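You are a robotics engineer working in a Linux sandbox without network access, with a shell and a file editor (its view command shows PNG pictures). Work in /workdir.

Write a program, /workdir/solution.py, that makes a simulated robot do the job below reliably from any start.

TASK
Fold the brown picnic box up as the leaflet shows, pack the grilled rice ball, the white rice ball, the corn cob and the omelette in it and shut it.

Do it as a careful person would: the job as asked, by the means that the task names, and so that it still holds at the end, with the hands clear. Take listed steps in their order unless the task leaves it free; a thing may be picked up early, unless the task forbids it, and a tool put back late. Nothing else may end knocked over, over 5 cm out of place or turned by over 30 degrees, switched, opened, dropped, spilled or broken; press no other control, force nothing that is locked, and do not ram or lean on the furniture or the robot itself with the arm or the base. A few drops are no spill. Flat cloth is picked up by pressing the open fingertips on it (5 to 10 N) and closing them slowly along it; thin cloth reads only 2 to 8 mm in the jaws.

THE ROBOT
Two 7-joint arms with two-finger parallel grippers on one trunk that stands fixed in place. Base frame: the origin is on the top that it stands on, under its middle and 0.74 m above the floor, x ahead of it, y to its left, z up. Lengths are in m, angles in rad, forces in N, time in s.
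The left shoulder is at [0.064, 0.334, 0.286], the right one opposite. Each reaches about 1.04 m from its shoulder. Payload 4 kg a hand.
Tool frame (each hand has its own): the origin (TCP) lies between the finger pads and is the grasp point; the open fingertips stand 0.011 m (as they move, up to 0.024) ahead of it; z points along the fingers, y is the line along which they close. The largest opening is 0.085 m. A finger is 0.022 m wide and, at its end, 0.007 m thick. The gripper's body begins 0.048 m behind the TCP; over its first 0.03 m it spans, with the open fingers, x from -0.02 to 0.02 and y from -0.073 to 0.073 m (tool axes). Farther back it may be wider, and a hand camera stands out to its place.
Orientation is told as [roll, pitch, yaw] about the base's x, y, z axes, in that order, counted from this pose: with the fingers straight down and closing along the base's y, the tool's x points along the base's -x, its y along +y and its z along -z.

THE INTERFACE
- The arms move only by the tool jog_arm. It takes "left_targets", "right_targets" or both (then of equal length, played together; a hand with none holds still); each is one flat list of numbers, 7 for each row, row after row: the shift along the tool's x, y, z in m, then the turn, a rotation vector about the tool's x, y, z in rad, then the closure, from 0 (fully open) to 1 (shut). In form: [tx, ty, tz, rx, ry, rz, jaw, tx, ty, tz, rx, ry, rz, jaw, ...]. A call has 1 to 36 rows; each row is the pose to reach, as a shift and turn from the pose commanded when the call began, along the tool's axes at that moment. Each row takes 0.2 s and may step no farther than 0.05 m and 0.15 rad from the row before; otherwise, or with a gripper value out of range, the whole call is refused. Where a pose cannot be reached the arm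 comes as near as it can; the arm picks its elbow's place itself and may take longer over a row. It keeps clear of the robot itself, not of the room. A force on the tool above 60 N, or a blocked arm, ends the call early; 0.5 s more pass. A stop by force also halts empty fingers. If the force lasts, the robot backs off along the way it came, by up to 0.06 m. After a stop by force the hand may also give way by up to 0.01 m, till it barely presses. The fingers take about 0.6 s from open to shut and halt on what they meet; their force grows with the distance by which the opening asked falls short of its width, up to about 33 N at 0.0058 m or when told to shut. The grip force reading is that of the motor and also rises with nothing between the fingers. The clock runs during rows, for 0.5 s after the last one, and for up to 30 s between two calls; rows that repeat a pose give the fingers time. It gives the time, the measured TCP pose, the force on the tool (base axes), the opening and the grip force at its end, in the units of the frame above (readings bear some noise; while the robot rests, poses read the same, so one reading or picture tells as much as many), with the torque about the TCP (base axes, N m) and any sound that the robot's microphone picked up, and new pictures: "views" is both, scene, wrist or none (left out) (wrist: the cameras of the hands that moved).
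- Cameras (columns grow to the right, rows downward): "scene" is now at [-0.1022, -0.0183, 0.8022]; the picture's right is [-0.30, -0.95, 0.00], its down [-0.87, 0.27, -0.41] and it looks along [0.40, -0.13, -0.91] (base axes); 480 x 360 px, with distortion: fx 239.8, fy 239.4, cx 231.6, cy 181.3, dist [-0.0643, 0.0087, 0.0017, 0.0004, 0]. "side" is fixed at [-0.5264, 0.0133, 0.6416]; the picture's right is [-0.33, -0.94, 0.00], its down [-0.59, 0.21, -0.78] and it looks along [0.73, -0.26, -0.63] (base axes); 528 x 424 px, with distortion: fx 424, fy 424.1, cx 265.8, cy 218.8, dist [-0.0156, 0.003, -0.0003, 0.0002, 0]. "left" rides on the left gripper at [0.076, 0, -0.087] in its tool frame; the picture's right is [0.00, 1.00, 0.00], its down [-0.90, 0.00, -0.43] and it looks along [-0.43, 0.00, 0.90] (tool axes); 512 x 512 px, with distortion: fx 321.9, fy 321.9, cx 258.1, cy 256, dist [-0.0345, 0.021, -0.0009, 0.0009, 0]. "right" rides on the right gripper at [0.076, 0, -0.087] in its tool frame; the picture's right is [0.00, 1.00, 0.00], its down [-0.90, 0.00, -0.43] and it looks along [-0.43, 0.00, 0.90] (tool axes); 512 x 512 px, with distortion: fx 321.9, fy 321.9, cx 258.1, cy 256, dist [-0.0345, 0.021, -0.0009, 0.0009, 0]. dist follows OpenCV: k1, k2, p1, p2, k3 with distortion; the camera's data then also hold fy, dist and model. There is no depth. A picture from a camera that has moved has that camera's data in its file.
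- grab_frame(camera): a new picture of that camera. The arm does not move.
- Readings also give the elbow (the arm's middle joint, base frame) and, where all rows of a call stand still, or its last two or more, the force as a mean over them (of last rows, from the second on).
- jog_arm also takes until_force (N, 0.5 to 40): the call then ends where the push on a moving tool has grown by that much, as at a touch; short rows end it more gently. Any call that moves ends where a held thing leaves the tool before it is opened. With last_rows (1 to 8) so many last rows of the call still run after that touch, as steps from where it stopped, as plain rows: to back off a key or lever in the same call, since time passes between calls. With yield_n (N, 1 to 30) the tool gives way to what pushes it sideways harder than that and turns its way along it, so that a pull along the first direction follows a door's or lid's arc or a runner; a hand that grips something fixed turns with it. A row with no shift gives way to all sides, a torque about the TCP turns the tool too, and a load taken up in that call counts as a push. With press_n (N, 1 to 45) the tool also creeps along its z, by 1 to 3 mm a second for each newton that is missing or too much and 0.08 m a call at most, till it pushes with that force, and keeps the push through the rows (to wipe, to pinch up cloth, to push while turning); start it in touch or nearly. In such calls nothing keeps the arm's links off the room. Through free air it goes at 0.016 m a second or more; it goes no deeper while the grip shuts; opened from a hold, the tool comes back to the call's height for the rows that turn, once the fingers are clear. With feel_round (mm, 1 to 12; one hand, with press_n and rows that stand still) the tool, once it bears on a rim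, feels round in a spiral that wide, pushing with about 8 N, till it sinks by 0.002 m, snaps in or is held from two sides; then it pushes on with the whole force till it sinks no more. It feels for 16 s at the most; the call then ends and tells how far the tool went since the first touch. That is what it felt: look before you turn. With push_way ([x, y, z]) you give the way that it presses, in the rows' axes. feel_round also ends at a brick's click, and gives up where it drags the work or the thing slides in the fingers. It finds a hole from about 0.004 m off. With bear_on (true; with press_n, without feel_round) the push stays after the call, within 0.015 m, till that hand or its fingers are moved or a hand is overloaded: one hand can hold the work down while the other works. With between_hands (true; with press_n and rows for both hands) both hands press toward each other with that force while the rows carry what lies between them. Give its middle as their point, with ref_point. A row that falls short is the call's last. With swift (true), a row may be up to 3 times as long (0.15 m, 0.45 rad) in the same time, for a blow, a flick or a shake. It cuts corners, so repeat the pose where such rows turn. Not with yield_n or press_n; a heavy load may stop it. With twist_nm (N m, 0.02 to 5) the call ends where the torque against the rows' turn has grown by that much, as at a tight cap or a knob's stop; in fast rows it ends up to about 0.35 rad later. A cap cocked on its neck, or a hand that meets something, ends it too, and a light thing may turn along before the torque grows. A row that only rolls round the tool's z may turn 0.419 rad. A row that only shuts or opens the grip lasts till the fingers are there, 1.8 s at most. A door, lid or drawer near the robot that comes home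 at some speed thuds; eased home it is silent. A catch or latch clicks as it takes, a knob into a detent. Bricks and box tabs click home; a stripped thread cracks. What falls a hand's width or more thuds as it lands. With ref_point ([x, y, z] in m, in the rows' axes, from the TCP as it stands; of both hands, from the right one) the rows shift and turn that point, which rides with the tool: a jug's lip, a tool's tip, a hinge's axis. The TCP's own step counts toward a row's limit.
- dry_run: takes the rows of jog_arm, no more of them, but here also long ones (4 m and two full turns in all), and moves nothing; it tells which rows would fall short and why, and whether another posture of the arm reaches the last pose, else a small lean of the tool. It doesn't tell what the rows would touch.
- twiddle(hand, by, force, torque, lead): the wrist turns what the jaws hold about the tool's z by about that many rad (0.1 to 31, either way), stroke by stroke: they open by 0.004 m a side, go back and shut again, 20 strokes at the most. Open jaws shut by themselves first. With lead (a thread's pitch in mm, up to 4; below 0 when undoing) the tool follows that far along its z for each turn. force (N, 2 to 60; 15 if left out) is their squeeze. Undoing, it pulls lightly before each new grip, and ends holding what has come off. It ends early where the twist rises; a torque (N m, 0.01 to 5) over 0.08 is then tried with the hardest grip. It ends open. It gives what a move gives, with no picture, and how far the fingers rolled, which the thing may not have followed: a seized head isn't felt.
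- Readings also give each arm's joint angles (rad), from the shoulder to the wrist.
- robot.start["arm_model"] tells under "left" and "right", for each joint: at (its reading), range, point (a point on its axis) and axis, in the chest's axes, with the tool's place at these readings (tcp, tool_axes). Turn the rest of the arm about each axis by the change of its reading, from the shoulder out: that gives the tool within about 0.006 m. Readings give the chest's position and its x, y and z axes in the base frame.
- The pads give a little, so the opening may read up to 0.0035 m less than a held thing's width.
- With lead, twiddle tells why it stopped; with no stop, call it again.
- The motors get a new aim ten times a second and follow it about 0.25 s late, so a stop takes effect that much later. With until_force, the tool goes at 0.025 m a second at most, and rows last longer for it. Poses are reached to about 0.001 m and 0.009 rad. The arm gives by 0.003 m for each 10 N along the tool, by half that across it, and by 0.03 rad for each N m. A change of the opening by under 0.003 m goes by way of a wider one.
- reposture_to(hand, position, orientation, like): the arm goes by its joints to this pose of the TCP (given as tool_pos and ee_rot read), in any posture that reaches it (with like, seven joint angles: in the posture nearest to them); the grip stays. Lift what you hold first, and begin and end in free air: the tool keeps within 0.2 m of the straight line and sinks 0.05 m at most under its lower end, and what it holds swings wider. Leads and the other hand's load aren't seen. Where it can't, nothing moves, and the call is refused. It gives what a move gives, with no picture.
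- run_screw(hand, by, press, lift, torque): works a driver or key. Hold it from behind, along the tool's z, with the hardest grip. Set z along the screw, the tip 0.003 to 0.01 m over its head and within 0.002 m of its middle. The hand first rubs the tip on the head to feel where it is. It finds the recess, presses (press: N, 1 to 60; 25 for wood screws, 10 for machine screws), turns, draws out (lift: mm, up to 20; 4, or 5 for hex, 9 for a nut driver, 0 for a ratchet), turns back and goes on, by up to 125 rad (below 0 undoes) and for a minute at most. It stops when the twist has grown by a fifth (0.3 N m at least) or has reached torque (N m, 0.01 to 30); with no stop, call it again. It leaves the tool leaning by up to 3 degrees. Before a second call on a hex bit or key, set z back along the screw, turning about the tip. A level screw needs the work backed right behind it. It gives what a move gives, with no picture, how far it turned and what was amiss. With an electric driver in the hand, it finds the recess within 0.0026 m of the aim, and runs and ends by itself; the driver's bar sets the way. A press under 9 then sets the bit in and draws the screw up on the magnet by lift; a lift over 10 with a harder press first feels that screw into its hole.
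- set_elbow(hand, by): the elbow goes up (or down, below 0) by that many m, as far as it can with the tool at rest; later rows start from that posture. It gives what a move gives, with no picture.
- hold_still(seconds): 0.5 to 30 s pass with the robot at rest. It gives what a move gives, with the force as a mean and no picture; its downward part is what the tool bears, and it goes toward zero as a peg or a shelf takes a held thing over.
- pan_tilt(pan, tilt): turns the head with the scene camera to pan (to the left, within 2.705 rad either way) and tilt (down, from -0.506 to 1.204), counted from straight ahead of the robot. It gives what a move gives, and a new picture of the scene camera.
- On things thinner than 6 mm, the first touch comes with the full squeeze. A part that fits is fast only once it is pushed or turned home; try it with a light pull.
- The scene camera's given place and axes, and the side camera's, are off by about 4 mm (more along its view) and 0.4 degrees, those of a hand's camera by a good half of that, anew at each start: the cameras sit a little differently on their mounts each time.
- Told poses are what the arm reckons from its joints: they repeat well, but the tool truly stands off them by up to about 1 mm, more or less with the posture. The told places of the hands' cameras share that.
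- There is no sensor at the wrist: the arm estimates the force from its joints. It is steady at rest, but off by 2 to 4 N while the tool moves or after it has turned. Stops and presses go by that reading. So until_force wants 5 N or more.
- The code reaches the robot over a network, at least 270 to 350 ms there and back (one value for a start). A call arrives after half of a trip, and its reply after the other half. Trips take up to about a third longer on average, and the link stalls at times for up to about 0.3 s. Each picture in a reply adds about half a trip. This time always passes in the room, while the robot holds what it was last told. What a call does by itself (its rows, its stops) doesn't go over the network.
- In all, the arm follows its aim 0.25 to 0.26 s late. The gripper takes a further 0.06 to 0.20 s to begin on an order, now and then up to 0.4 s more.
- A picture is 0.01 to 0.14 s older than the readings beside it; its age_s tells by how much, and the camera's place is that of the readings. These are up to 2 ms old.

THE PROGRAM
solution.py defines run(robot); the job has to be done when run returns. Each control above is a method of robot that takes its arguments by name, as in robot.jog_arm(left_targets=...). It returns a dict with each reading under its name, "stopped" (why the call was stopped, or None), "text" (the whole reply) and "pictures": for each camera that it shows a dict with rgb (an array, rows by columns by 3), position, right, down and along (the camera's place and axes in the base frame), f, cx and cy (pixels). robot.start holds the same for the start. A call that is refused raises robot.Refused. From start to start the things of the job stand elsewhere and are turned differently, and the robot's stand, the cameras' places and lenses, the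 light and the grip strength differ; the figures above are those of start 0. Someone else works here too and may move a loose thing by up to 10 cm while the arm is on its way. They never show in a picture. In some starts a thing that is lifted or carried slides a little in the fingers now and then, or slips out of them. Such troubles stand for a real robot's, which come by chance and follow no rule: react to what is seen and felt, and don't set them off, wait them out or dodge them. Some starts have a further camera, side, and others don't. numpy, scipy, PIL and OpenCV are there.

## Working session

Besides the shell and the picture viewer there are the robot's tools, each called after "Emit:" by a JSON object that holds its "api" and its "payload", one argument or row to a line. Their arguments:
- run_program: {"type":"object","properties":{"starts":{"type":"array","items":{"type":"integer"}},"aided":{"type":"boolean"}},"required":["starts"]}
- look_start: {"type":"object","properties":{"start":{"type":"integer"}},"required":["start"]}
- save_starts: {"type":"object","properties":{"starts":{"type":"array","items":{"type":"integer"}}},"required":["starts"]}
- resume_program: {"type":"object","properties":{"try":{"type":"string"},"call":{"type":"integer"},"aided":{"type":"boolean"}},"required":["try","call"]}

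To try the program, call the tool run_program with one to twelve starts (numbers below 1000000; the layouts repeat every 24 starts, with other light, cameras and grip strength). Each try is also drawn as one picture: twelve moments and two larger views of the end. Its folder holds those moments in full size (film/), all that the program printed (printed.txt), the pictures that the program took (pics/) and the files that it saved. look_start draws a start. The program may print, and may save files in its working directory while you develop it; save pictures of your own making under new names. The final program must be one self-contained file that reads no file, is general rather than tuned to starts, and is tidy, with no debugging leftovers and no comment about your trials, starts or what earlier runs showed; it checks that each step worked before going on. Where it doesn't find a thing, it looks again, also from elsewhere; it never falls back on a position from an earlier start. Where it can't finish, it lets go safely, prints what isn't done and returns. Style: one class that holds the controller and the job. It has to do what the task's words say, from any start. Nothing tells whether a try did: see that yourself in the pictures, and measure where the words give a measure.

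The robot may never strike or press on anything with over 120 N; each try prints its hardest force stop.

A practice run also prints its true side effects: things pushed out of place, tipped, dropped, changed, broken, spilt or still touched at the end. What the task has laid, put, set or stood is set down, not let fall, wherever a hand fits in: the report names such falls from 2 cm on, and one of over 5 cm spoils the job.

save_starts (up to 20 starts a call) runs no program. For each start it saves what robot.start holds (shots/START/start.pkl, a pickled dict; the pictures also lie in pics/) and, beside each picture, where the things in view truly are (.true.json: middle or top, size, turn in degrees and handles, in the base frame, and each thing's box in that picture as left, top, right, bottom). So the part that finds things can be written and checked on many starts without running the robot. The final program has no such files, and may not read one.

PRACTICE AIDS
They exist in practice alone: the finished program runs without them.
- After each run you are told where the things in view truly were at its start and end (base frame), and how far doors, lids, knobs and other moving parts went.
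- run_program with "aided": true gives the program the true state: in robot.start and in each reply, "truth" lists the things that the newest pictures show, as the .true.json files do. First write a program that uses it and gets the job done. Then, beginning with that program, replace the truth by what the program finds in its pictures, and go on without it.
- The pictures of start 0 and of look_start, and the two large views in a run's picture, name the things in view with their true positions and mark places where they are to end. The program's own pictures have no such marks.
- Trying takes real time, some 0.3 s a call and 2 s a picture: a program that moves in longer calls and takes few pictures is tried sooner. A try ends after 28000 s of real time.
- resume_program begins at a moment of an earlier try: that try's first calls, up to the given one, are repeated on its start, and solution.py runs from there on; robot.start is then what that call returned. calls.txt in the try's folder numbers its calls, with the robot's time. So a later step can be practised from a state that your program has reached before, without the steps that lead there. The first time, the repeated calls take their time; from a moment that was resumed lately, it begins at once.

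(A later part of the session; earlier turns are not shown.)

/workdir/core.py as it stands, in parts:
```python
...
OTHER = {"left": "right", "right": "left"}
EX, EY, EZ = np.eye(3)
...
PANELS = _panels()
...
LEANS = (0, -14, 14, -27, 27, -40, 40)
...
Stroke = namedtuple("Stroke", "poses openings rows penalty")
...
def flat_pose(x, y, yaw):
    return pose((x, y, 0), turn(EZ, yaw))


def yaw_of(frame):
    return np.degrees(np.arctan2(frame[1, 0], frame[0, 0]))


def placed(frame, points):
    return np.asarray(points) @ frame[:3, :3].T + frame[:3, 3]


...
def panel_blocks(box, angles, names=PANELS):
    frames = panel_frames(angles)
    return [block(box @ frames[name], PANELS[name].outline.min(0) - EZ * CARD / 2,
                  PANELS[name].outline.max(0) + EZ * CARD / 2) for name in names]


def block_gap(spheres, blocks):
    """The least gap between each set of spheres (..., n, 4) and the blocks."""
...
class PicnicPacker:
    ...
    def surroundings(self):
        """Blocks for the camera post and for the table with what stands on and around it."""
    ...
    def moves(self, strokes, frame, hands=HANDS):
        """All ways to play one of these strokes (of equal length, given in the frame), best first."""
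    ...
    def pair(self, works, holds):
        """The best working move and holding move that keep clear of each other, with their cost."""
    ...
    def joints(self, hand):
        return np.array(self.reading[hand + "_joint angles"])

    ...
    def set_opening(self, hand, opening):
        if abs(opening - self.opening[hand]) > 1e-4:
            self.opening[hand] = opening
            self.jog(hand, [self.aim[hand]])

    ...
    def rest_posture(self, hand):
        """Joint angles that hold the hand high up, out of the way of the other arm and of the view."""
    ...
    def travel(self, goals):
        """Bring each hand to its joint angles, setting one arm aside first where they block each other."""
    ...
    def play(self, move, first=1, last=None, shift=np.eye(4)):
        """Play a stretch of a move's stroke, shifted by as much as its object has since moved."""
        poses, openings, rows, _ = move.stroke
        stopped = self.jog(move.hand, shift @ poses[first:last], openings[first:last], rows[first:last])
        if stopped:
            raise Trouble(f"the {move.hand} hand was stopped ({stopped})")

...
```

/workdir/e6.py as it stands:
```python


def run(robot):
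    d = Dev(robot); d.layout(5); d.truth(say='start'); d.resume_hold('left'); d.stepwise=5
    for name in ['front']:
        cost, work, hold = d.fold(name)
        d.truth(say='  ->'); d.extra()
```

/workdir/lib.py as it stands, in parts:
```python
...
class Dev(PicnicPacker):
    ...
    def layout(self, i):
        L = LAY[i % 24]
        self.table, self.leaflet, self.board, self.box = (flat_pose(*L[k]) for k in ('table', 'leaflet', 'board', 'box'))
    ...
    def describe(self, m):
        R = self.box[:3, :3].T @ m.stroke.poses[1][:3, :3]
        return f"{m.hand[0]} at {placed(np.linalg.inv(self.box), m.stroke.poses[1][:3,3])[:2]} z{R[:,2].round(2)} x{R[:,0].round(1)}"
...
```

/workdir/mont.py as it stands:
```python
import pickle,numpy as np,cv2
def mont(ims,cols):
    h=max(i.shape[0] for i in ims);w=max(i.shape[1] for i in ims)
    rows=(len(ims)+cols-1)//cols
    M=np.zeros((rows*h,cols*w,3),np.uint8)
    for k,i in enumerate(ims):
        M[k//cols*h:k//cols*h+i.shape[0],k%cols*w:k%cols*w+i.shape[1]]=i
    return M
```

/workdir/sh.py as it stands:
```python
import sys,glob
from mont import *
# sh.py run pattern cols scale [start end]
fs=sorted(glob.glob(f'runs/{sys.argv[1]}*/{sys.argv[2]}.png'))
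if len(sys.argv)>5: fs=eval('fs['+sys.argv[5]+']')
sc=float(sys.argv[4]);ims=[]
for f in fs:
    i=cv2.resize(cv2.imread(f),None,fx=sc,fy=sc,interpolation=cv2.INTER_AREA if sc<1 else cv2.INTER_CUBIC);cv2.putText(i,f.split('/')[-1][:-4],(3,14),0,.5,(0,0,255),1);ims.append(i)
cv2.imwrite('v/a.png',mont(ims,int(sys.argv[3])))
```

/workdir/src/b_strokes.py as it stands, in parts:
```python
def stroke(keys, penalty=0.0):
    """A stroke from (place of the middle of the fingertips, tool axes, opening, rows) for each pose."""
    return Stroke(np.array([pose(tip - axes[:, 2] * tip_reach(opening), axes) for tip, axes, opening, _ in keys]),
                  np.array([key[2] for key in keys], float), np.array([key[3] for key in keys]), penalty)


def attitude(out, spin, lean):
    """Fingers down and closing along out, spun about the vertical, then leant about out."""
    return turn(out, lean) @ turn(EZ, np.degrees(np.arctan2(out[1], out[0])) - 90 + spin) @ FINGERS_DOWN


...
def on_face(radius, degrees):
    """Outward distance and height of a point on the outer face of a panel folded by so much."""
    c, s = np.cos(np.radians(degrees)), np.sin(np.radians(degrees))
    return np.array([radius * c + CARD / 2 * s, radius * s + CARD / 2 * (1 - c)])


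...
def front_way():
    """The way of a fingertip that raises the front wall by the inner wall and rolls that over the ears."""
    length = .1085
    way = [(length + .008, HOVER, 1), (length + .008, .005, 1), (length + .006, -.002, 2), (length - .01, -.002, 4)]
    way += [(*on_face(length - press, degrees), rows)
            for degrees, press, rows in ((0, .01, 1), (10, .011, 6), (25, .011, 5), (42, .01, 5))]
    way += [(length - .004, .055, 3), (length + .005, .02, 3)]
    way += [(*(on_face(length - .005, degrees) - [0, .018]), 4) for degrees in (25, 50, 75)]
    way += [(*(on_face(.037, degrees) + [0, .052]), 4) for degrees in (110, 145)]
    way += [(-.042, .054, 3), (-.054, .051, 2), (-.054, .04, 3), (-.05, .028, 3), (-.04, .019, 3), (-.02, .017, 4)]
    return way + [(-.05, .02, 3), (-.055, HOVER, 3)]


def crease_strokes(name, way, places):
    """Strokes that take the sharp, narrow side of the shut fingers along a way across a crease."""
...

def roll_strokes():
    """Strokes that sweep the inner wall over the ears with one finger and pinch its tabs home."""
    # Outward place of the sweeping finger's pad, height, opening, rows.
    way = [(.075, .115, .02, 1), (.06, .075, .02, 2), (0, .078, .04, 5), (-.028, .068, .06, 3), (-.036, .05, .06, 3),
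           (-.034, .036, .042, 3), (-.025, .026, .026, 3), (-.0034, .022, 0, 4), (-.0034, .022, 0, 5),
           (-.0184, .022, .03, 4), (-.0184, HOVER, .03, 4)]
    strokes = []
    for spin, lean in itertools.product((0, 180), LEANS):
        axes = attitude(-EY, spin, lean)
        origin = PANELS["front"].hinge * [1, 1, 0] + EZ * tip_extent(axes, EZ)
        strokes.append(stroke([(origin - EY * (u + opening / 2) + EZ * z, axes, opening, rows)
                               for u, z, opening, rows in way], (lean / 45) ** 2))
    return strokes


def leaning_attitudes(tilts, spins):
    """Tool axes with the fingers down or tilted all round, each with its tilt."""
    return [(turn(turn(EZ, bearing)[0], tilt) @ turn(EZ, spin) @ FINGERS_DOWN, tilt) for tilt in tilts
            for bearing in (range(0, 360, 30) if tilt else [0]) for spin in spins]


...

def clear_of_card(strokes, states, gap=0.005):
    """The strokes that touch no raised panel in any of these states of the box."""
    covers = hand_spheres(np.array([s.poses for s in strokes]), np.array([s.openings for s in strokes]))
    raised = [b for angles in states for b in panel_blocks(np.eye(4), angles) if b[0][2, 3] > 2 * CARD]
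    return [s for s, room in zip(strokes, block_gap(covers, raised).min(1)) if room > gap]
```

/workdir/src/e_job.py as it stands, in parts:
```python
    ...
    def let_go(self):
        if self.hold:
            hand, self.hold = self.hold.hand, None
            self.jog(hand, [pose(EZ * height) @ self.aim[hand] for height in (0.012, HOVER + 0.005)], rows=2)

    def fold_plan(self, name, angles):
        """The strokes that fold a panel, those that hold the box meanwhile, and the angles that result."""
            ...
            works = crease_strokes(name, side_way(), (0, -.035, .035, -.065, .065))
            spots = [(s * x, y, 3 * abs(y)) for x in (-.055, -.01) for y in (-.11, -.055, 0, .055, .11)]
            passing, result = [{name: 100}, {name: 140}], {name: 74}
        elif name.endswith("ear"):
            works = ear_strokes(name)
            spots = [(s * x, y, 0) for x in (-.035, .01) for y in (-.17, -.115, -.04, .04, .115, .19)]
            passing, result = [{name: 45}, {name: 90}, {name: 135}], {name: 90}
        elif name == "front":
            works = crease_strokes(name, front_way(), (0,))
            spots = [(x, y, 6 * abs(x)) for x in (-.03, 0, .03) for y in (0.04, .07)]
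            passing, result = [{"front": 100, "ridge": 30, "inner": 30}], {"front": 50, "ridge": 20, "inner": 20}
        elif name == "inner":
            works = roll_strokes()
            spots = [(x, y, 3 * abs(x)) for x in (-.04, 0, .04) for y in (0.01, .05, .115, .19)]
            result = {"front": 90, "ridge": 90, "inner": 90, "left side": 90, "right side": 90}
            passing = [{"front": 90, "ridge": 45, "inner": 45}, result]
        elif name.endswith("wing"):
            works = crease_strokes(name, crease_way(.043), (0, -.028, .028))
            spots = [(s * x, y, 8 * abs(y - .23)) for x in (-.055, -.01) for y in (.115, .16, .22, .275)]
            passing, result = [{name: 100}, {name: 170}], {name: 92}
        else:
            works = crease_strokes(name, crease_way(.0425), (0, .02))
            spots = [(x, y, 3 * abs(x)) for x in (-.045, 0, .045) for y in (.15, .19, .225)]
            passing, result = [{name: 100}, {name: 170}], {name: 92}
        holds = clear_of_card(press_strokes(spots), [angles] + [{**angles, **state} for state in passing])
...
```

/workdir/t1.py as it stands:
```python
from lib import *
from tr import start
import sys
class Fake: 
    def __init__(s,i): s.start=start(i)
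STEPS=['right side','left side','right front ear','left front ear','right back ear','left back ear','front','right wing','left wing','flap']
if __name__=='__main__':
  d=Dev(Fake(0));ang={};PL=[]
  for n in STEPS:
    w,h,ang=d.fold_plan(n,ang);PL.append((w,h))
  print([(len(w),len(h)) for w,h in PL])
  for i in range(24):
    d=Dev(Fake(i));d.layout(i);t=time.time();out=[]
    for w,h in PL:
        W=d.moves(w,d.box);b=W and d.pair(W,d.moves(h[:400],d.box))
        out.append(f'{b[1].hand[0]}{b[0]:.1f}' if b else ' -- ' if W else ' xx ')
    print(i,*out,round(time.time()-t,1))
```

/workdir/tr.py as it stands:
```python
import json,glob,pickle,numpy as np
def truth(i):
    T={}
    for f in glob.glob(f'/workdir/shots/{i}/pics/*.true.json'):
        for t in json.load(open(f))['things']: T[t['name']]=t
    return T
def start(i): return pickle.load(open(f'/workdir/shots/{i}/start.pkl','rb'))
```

Emit:
{"api": "resume_program", "payload": {
  "try": "025_start5",
  "call": 101,
  "aided": true
}}

```text
start 5: the program ran to its end; ended at 328 s after 92 calls; force stops 0; side effects: picnic is still touched; picture: runs/026_start5/film.png
truly, at the start (base frame, m): brown picnic box middle [0.32, -0.366, 0.002], turned 67.0 degrees; grilled rice ball middle [0.591, -0.538, 0.025], turned 5.0 degrees; brown picnic box inside top [0.318, -0.365, 0.003], turned 67.0 degrees; white rice ball middle [0.662, -0.392, 0.025], turned -33.0 degrees; corn cob middle [0.626, -0.469, 0.026], turned -25.0 degrees; omelette middle [0.693, -0.322, 0.023], turned -19.0 degrees; leaflet middle [0.484, -0.069, 0.133], turned -47.0 degrees; brown picnic box inner wall middle [0.476, -0.431, 0.002], turned to -0.0 degrees (shut 90.0, open 0.0); brown picnic box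 wall top middle [0.45, -0.42, 0.002], turned to -0.0 degrees (shut 90.0, open 0.0); brown picnic box left front ear middle [0.38, -0.513, 0.002], turned to -0.0 degrees (shut 90.0, open 0.0); brown picnic box front wall middle [0.423, -0.409, 0.002], turned to -0.0 degrees (shut 90.0, open 0.0); pale serving board middle [0.642, -0.433, 0.006], turned -25.0 degrees; brown picnic box left side middle [0.276, -0.469, 0.002], turned to 0.0 degrees (shut 90.0, open 0.0); brown picnic box right front ear middle [0.467, -0.306, 0.002], turned to -0.0 degrees (shut 90.0, open 0.0); brown picnic box right side middle [0.363, -0.262, 0.002], turned to 0.0 degrees (shut 90.0, open 0.0); brown picnic box left back ear middle [0.173, -0.426, 0.002], turned to 0.0 degrees (shut 90.0, open 0.0)
truly, at the end (base frame, m): brown picnic box middle [0.329, -0.378, 0.001], turned 70.0 degrees; grilled rice ball middle [0.591, -0.538, 0.025], turned 5.0 degrees; brown picnic box inside top [0.328, -0.377, 0.003], turned 70.0 degrees; white rice ball middle [0.662, -0.392, 0.025], turned -33.0 degrees; corn cob middle [0.626, -0.469, 0.026], turned -25.0 degrees; omelette middle [0.693, -0.322, 0.023], turned -19.0 degrees; brown picnic box right back ear middle [0.271, -0.295, 0.027], turned to 89.9 degrees (shut 90.0, open 0.0); brown picnic box back wall middle [0.224, -0.339, 0.002], turned to 0.4 degrees (shut 90.0, open 0.0); brown picnic box left back ear middle [0.229, -0.41, 0.033], turned to 90.3 degrees (shut 90.0, open 0.0); brown picnic box right side middle [0.359, -0.297, 0.027], turned to 90.6 degrees (shut 90.0, open 0.0); brown picnic box left front ear middle [0.386, -0.467, 0.033], turned to 89.5 degrees (shut 90.0, open 0.0); brown picnic box left side middle [0.298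, -0.465, 0.026], turned to 76.5 degrees (shut 90.0, open 0.0); brown picnic box right front ear middle [0.427, -0.353, 0.027], turned to 89.4 degrees (shut 90.0, open 0.0); brown picnic box front wall middle [0.435, -0.416, 0.004], turned to 4.5 degrees (shut 90.0, open 0.0); brown picnic box wall top middle [0.462, -0.426, 0.007], turned to 11.3 degrees (shut 90.0, open 0.0); brown picnic box inner wall middle [0.488, -0.436, 0.014], turned to -0.6 degrees (shut 90.0, open 0.0)
truly, parts that move: brown picnic box inner wall turns from 90 (shut) to 0 (open) degrees: -0 at the start, -0.6 to 14.8 on the way, -0.6 at the end; brown picnic box wall top turns from 90 (shut) to 0 (open) degrees: -0 at the start, -0.1 to 30.6 on the way, 11.3 at the end; brown picnic box left front ear turns from 90 (shut) to 0 (open) degrees: -0 at the start, -74.4 to 100.8 on the way, 89.5 at the end; brown picnic box front wall turns from 90 (shut) to 0 (open) degrees: -0 at the start, -0.2 to 20.8 on the way, 4.5 at the end; brown picnic box left side turns from 90 (shut) to 0 (open) degrees: 0 at the start, 0 to 159.6 on the way, 76.5 at the end; brown picnic box right front ear turns from 90 (shut) to 0 (open) degrees: -0 at the start, -78.9 to 97.5 on the way, 89.4 at the end; brown picnic box right side turns from 90 (shut) to 0 (open) degrees: 0 at the start, 0 to 161.5 on the way, 90.6 at the end; brown picnic box left back ear turns from 90 (shut) to 0 (open) degrees: 0 at the start, -74.3 to 90.5 on the way, 90.3 at the end
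start t 237.3 (328.8,-371.4,69.8) tilt 0 lbe=90 lfe=90 ls=92 rbe=90 rs=91
5 [   2. -201.   23.] F [ -2. -12.   0.] w 0.0 (327.9,-375.8,69.6) front=2 inner=10 ridge=11 rfe=90
6 [   3. -190.   46.] F [-4. -7. -1.] w 0.0 (328.0,-375.8,69.5) front=8 inner=15 ridge=22
7 [   4. -172.   69.] F [-4. -2. -2.] w 0.0 (328.0,-375.9,69.6) front=21 inner=13 ridge=31
8 [   5. -201.   59.] F [-2.  2. -1.] w 0.0 (328.0,-375.9,69.6) front=4 ridge=11
9 [   6. -209.   24.] F [-1.  1. -2.] w 0.0 (328.4,-376.5,69.6) 
10 [   6. -189.   30.] F [-2.  0. -1.] w 0.0 (328.7,-376.8,69.7) 
11 [   6. -162.   66.] F [-2.  1. -1.] w 0.0 (328.9,-376.8,69.7) 
12 [   6. -123.   87.] F [-2.  0. -2.] w 0.0 (328.9,-376.9,69.6) 
13 [  6. -84.  93.] F [-2. -0. -1.] w 0.0 (329.0,-376.9,69.6) 
14 [  6. -65.  80.] F [-2.  1. -2.] w 0.0 (329.0,-377.0,69.7) 
15 [  5. -53.  58.] F [-2. -1. -0.] w 0.0 (329.0,-377.0,69.7) 
16 [  6. -41.  55.] F [-1.  1. -1.] w 0.0 (329.0,-377.0,69.7) 
17 [  6. -41.  44.] F [-1. -0. -1.] w 0.0 (329.0,-377.1,69.7) 
18 [  6. -45.  32.] F [-1.  1.  0.] w 0.0 (329.0,-377.1,69.7) 
19 [  6. -51.  27.] F [-2.  8. 12.] w 0.0 (329.0,-377.5,69.8) 
20 [  5. -71.  25.] F [-2. 10. 13.] w 0.0 (329.4,-377.5,69.9) ls=85
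21 [  6. -44.  23.] F [-2.  1. -1.] w 0.0 (329.3,-377.6,70.0) ls=76
22 [  6. -39.  89.] F [-2.  1. -2.] w 0.0 (329.4,-377.7,70.0) 
  -> t 325.1 (329.5,-377.8,70.0) tilt 0 front=4 lbe=90 lfe=90 ls=76 ridge=11 rbe=90 rfe=89 rs=91
```

```bash
cd /workdir && python3 sh.py 026 'pics/*' 3 .8 '-12:-6'
```

```text
(no output)
```

View /workdir/v/a.png

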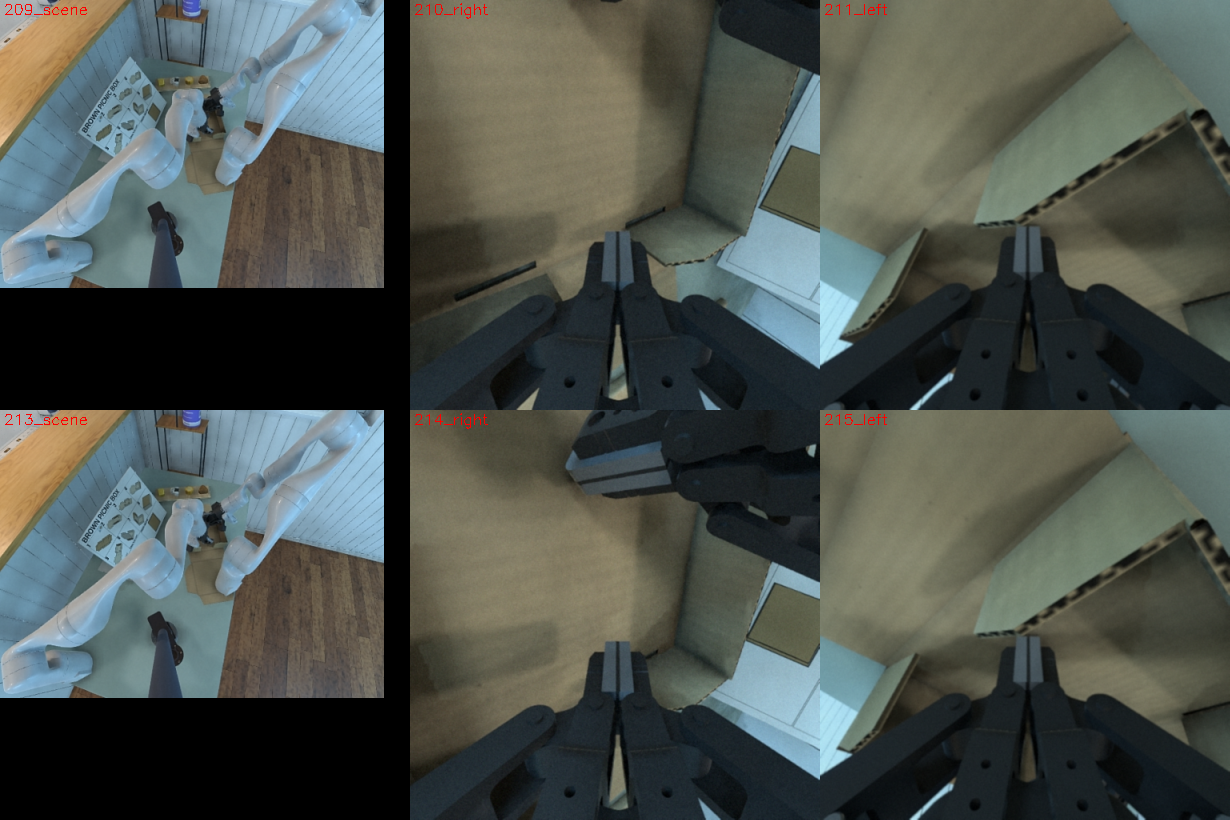

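```bash
cd /workdir && python3 - <<'EOF'
p='/workdir/src/b_strokes.py'; s=open(p).read()
s=s.replace('''(length + .005, .02, 3)]
    way += [(*(on_face(length - .005, degrees) - [0, .018]), 4) for degrees in (25, 50, 75)]''','''(length + .007, .035, 2), (length + .007, .003, 3)]
    way += [(*(on_face(length - press, degrees) - [0, .016]), 4)
            for degrees, press in ((10, .009), (30, .009), (52, .008), (72, .008))]''')
s=s.replace('''def clear_of_card(strokes, states, gap=0.005):''','''def clear_of_card(strokes, states, names=PANELS, gap=0.005):''').replace("panel_blocks(np.eye(4), angles) if","panel_blocks(np.eye(4), angles, names) if")
open(p,'w').write(s)
p='/workdir/src/e_job.py'; s=open(p).read()
s=s.replace("works = crease_strokes(name, front_way(), (0,))",'works = clear_of_card(crease_strokes(name, front_way(), (0, -.015, .015)), [angles], ("left side", "right side"))')
open(p,'w').write(s)
EOF
sed -i 's/stepwise=5/stepwise=11/' e6.py; sed -i "s/        d.truth(say='  ->')/        print(d.describe(work),d.describe(hold)); d.truth(say='  ->')/" e6.py; ./mk e6.py
cat > t2.py <<'EOF'
from t1 import *
d=Dev(Fake(5));d.layout(5);d.box=flat_pose(.3288,-.3714,69.8)
w,h,_=d.fold_plan('front',{k:90 for k in PANELS if k.endswith(('side','ear'))})
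W=d.moves(w,d.box)
b=d.pair(W,d.moves(h[:1000],d.box));print(len(w),len(W),b and (b[0],d.describe(b[1]),d.describe(b[2])))
EOF
python3 t2.py
```

```text
44 138 (np.float64(0.7785362087069252), 'r at [ 0.004 -0.213] z[ 0.45 -0.06 -0.89] x[-0.  -1.   0.1]', 'l at [0.004 0.076] z[-0.15 -0.27 -0.95] x[-1.   0.   0.2]')
```

Emit:
{"api": "resume_program", "payload": {
  "try": "025_start5",
  "call": 101,
  "aided": true
}}

```text
start 5: the program crashed; ended at 239 s after 3 calls; force stops 0; side effects: picnic lid is still touched; picture: runs/027_start5/film.png
truly, at the start (base frame, m): brown picnic box middle [0.32, -0.366, 0.002], turned 67.0 degrees; grilled rice ball middle [0.591, -0.538, 0.025], turned 5.0 degrees; brown picnic box inside top [0.318, -0.365, 0.003], turned 67.0 degrees; white rice ball middle [0.662, -0.392, 0.025], turned -33.0 degrees; corn cob middle [0.626, -0.469, 0.026], turned -25.0 degrees; omelette middle [0.693, -0.322, 0.023], turned -19.0 degrees; leaflet middle [0.484, -0.069, 0.133], turned -47.0 degrees; brown picnic box inner wall middle [0.476, -0.431, 0.002], turned to -0.0 degrees (shut 90.0, open 0.0); brown picnic box wall top middle [0.45, -0.42, 0.002], turned to -0.0 degrees (shut 90.0, open 0.0); brown picnic box left front ear middle [0.38, -0.513, 0.002], turned to -0.0 degrees (shut 90.0, open 0.0); brown picnic box front wall middle [0.423, -0.409, 0.002], turned to -0.0 degrees (shut 90.0, open 0.0); pale serving board middle [0.642, -0.433, 0.006], turned -25.0 degrees; brown picnic box left side middle [0.276, -0.469, 0.002], turned to 0.0 degrees (shut 90.0, open 0.0); brown picnic box right front ear middle [0.467, -0.306, 0.002], turned to -0.0 degrees (shut 90.0, open 0.0); brown picnic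 box right side middle [0.363, -0.262, 0.002], turned to 0.0 degrees (shut 90.0, open 0.0); brown picnic box left back ear middle [0.173, -0.426, 0.002], turned to 0.0 degrees (shut 90.0, open 0.0)
truly, at the end (base frame, m): brown picnic box middle [0.329, -0.371, 0.002], turned 70.0 degrees; grilled rice ball middle [0.591, -0.538, 0.025], turned 5.0 degrees; brown picnic box inside top [0.327, -0.371, 0.003], turned 70.0 degrees; white rice ball middle [0.662, -0.392, 0.025], turned -33.0 degrees; corn cob middle [0.626, -0.469, 0.026], turned -25.0 degrees; omelette middle [0.693, -0.322, 0.023], turned -19.0 degrees; brown picnic box lid middle [0.123, -0.296, 0.001], turned to 0.1 degrees (shut 90.0, open 0.0); brown picnic box right lid wing middle [0.155, -0.199, 0.002], turned to 0.5 degrees (shut 90.0, open 0.0); brown picnic box back wall middle [0.223, -0.333, 0.002], turned to -0.1 degrees (shut 90.0, open 0.0); brown picnic box left back ear middle [0.231, -0.396, 0.026], turned to 90.4 degrees (shut 90.0, open 0.0); brown picnic box right back ear middle [0.271, -0.289, 0.027], turned to 90.0 degrees (shut 90.0, open 0.0); brown picnic box left side middle [0.299, -0.452, 0.027], turned to 91.8 degrees (shut 90.0, open 0.0); brown picnic box lid flap middle [0.027, -0.26, 0.002], turned to 0.1 degrees (shut 90.0, open 0.0); brown picnic box left lid wing middle [0.085, -0.39, 0.002], turned to 0.1 degrees (shut 90.0, open 0.0); brown picnic box right side middle [0.358, -0.29, 0.027], turned to 90.6 degrees (shut 90.0, open 0.0); brown picnic box left front ear middle [0.387, -0.453, 0.026], turned to 90.2 degrees (shut 90.0, open 0.0)
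truly, parts that move: brown picnic box inner wall turns from 90 (shut) to 0 (open) degrees: -0 at the start, -0 to -0 on the way, -0 at the end; brown picnic box wall top turns from 90 (shut) to 0 (open) degrees: -0 at the start, -0 to -0 on the way, -0 at the end; brown picnic box left front ear turns from 90 (shut) to 0 (open) degrees: -0 at the start, -0 to 90.2 on the way, 90.2 at the end; brown picnic box front wall turns from 90 (shut) to 0 (open) degrees: -0 at the start, -0 to -0 on the way, -0 at the end; brown picnic box left side turns from 90 (shut) to 0 (open) degrees: 0 at the start, 0 to 91.8 on the way, 91.8 at the end; brown picnic box right front ear turns from 90 (shut) to 0 (open) degrees: -0 at the start, -0 to -0 on the way, -0 at the end; brown picnic box right side turns from 90 (shut) to 0 (open) degrees: 0 at the start, 0 to 90.6 on the way, 90.6 at the end; brown picnic box left back ear turns from 90 (shut) to 0 (open) degrees: 0 at the start, 0 to 90.4 on the way, 90.4 at the end
start t 237.3 (328.8,-371.4,69.8) tilt 0 lbe=90 lfe=90 ls=92 rbe=90 rs=91
Traceback (most recent call last):
  File "solution.py", line 807, in run
    cost, work, hold = d.fold(name)
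                       ~~~~~~^^^^^^
  File "solution.py", line 713, in fold
    raise Trouble("no pair for " + name)
<run_path>.Trouble: no pair for front
```

```bash
cd /workdir && python3 - <<'EOF'
p='/workdir/src/b_strokes.py'; s=open(p).read()
a=s.index('def roll_strokes'); b=s.index('def leaning_att')
s=s[:a]+'''def grip_strokes(walls):
    """Strokes that take hold of one of these upright walls from above."""
    strokes = []
    for name, place, spin, lean in itertools.product(walls, (0, -.045, .045), (0, 180), LEANS):
        wall = PANELS[name]
        axes = attitude(wall.out, spin, lean)
        spot = wall.hinge + np.cross(EZ, wall.out) * place + EZ * .04 + axes[:, 2] * .014
        strokes.append(stroke([(spot + EZ * z, axes, opening, 3) for z, opening in ((.06, .04), (0, .04), (0, 0))],
                              (lean / 45) ** 2))
    return strokes


def carrying(grip, shifts):
    """A stroke that takes hold as the given one does, moves the box by the shifts and lets go again."""
    poses, openings, rows, penalty = grip
    return Stroke(np.concatenate([poses, np.array(shifts) @ poses[-1], shifts[-1] @ poses[::-1]]),
                  np.concatenate([openings, np.full(len(shifts), openings[-1]), openings[::-1]]),
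                  np.concatenate([rows, np.full(len(shifts), 4), rows[::-1]]), penalty)


'''+s[b:]
open(p,'w').write(s)
p='/workdir/src/e_job.py'; s=open(p).read()
a=s.index('        elif name == "inner"'); b=s.index('        elif name.endswith("wing")')
s=s[:a]+s[b:]
s+='''
    def carry_box(self, goal):
        first = np.array([*self.box[:2, 3], yaw_of(self.box)])
        shifts = [np.linalg.inv(self.box) @ flat_pose(*at) for at in np.linspace(first, goal, 6)]
        grips = grip_strokes([name for name in ("left side", "right side") if self.angles.get(name, 0) > 60])
        move = self.moves([carrying(grip, shifts) for grip in grips], self.box)[0]
        self.let_go()
        self.set_opening(move.hand, move.stroke.openings[0])
        self.travel({move.hand: move.joints[0], OTHER[move.hand]: self.rest_posture(OTHER[move.hand])})
        self.play(move)
        self.box = flat_pose(*goal)
'''
open(p,'w').write(s)
EOF
cat > t2.py <<'EOF'
from t1 import *
d=Dev(Fake(5));d.layout(5);b0=flat_pose(.3288,-.3714,69.8)
ang={k:90 for k in PANELS if k.endswith(('side','ear'))}
PL=[]
for n in ('front','right wing','left wing','flap'):
    w,h,ang=d.fold_plan(n,ang);PL.append((w,h))
for x,y,a in [(.35,-.37,45),(.38,-.38,45),(.36,-.37,35),(.33,-.36,30),(.36,-.4,30),(.4,-.4,50),(.33,-.4,15)]:
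    d.box=flat_pose(x,y,a);out=[]
    for w,h in PL:
        W=d.moves(w,d.box);b=W and d.pair(W,d.moves(h[:1000],d.box))
        out.append(f'{b[1].hand[0]}{b[0]:.1f}' if b else ' -- ' if W else ' xx ')
    pts=placed(d.box,np.concatenate([p.outline for k,p in PANELS.items() if not k.endswith(('side','ear'))]))
    print(x,y,a,out,block_gap(np.c_[pts,np.zeros(len(pts))],d.surroundings()[8:]))
EOF
./mk e6.py; python3 t2.py
```

```text
0.35 -0.37 45 ['r0.6', 'l1.1', ' xx ', 'l0.7'] 0.029981088
0.38 -0.38 45 [' xx ', 'r1.1', 'r1.8', 'l0.4'] 0.0
0.36 -0.37 35 ['r0.5', 'r1.1', 'l1.0', 'l0.5'] 0.022328746
0.33 -0.36 30 ['r0.4', 'r1.3', 'l0.9', 'l0.5'] 0.030225264
0.36 -0.4 30 ['r0.5', 'r0.9', 'l1.0', 'l0.3'] 0.012757253
0.4 -0.4 50 [' xx ', 'l0.9', 'r1.2', 'l0.3'] 0.0
0.33 -0.4 15 ['r0.4', 'r1.5', 'l0.8', 'l0.4'] 0.0013436759
```

```bash
cd /workdir; ls; wc -l src/*.py; cat mk
```

```text
an.py
armmodel.txt
cam.py
core.py
e1.py
e2.py
e3.py
e4.py
e5.py
e6.py
lay.py
lay.txt
lib.py
mk
mont.py
pics
room.py
runs
sh.py
shots
solution.py
src
start0
t1.py
t2.py
tr.py
v
xlib.py
  190 src/a_head.py
  136 src/b_strokes.py
  341 src/c_ctrl.py
   67 src/dev.py
   78 src/e_job.py
  812 total
#!/bin/bash
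# ./mk [experiment file] : build solution.py (with dev helpers if an experiment is given) and lib.py
cd /workdir
cat src/a_head.py src/b_*.py src/c_*.py $(ls src/d_*.py 2>/dev/null) src/e_job.py > core.py
python3 -c "
open('lib.py','w').write(open('core.py').read()+open('src/dev.py').read().replace('LAYOUTS_HERE',open('lay.txt').read()).replace('ARM_HERE',open('armmodel.txt').read()))"
if [ -n "$1" ]; then cat lib.py $1 > solution.py; else cp core.py solution.py; fi
```

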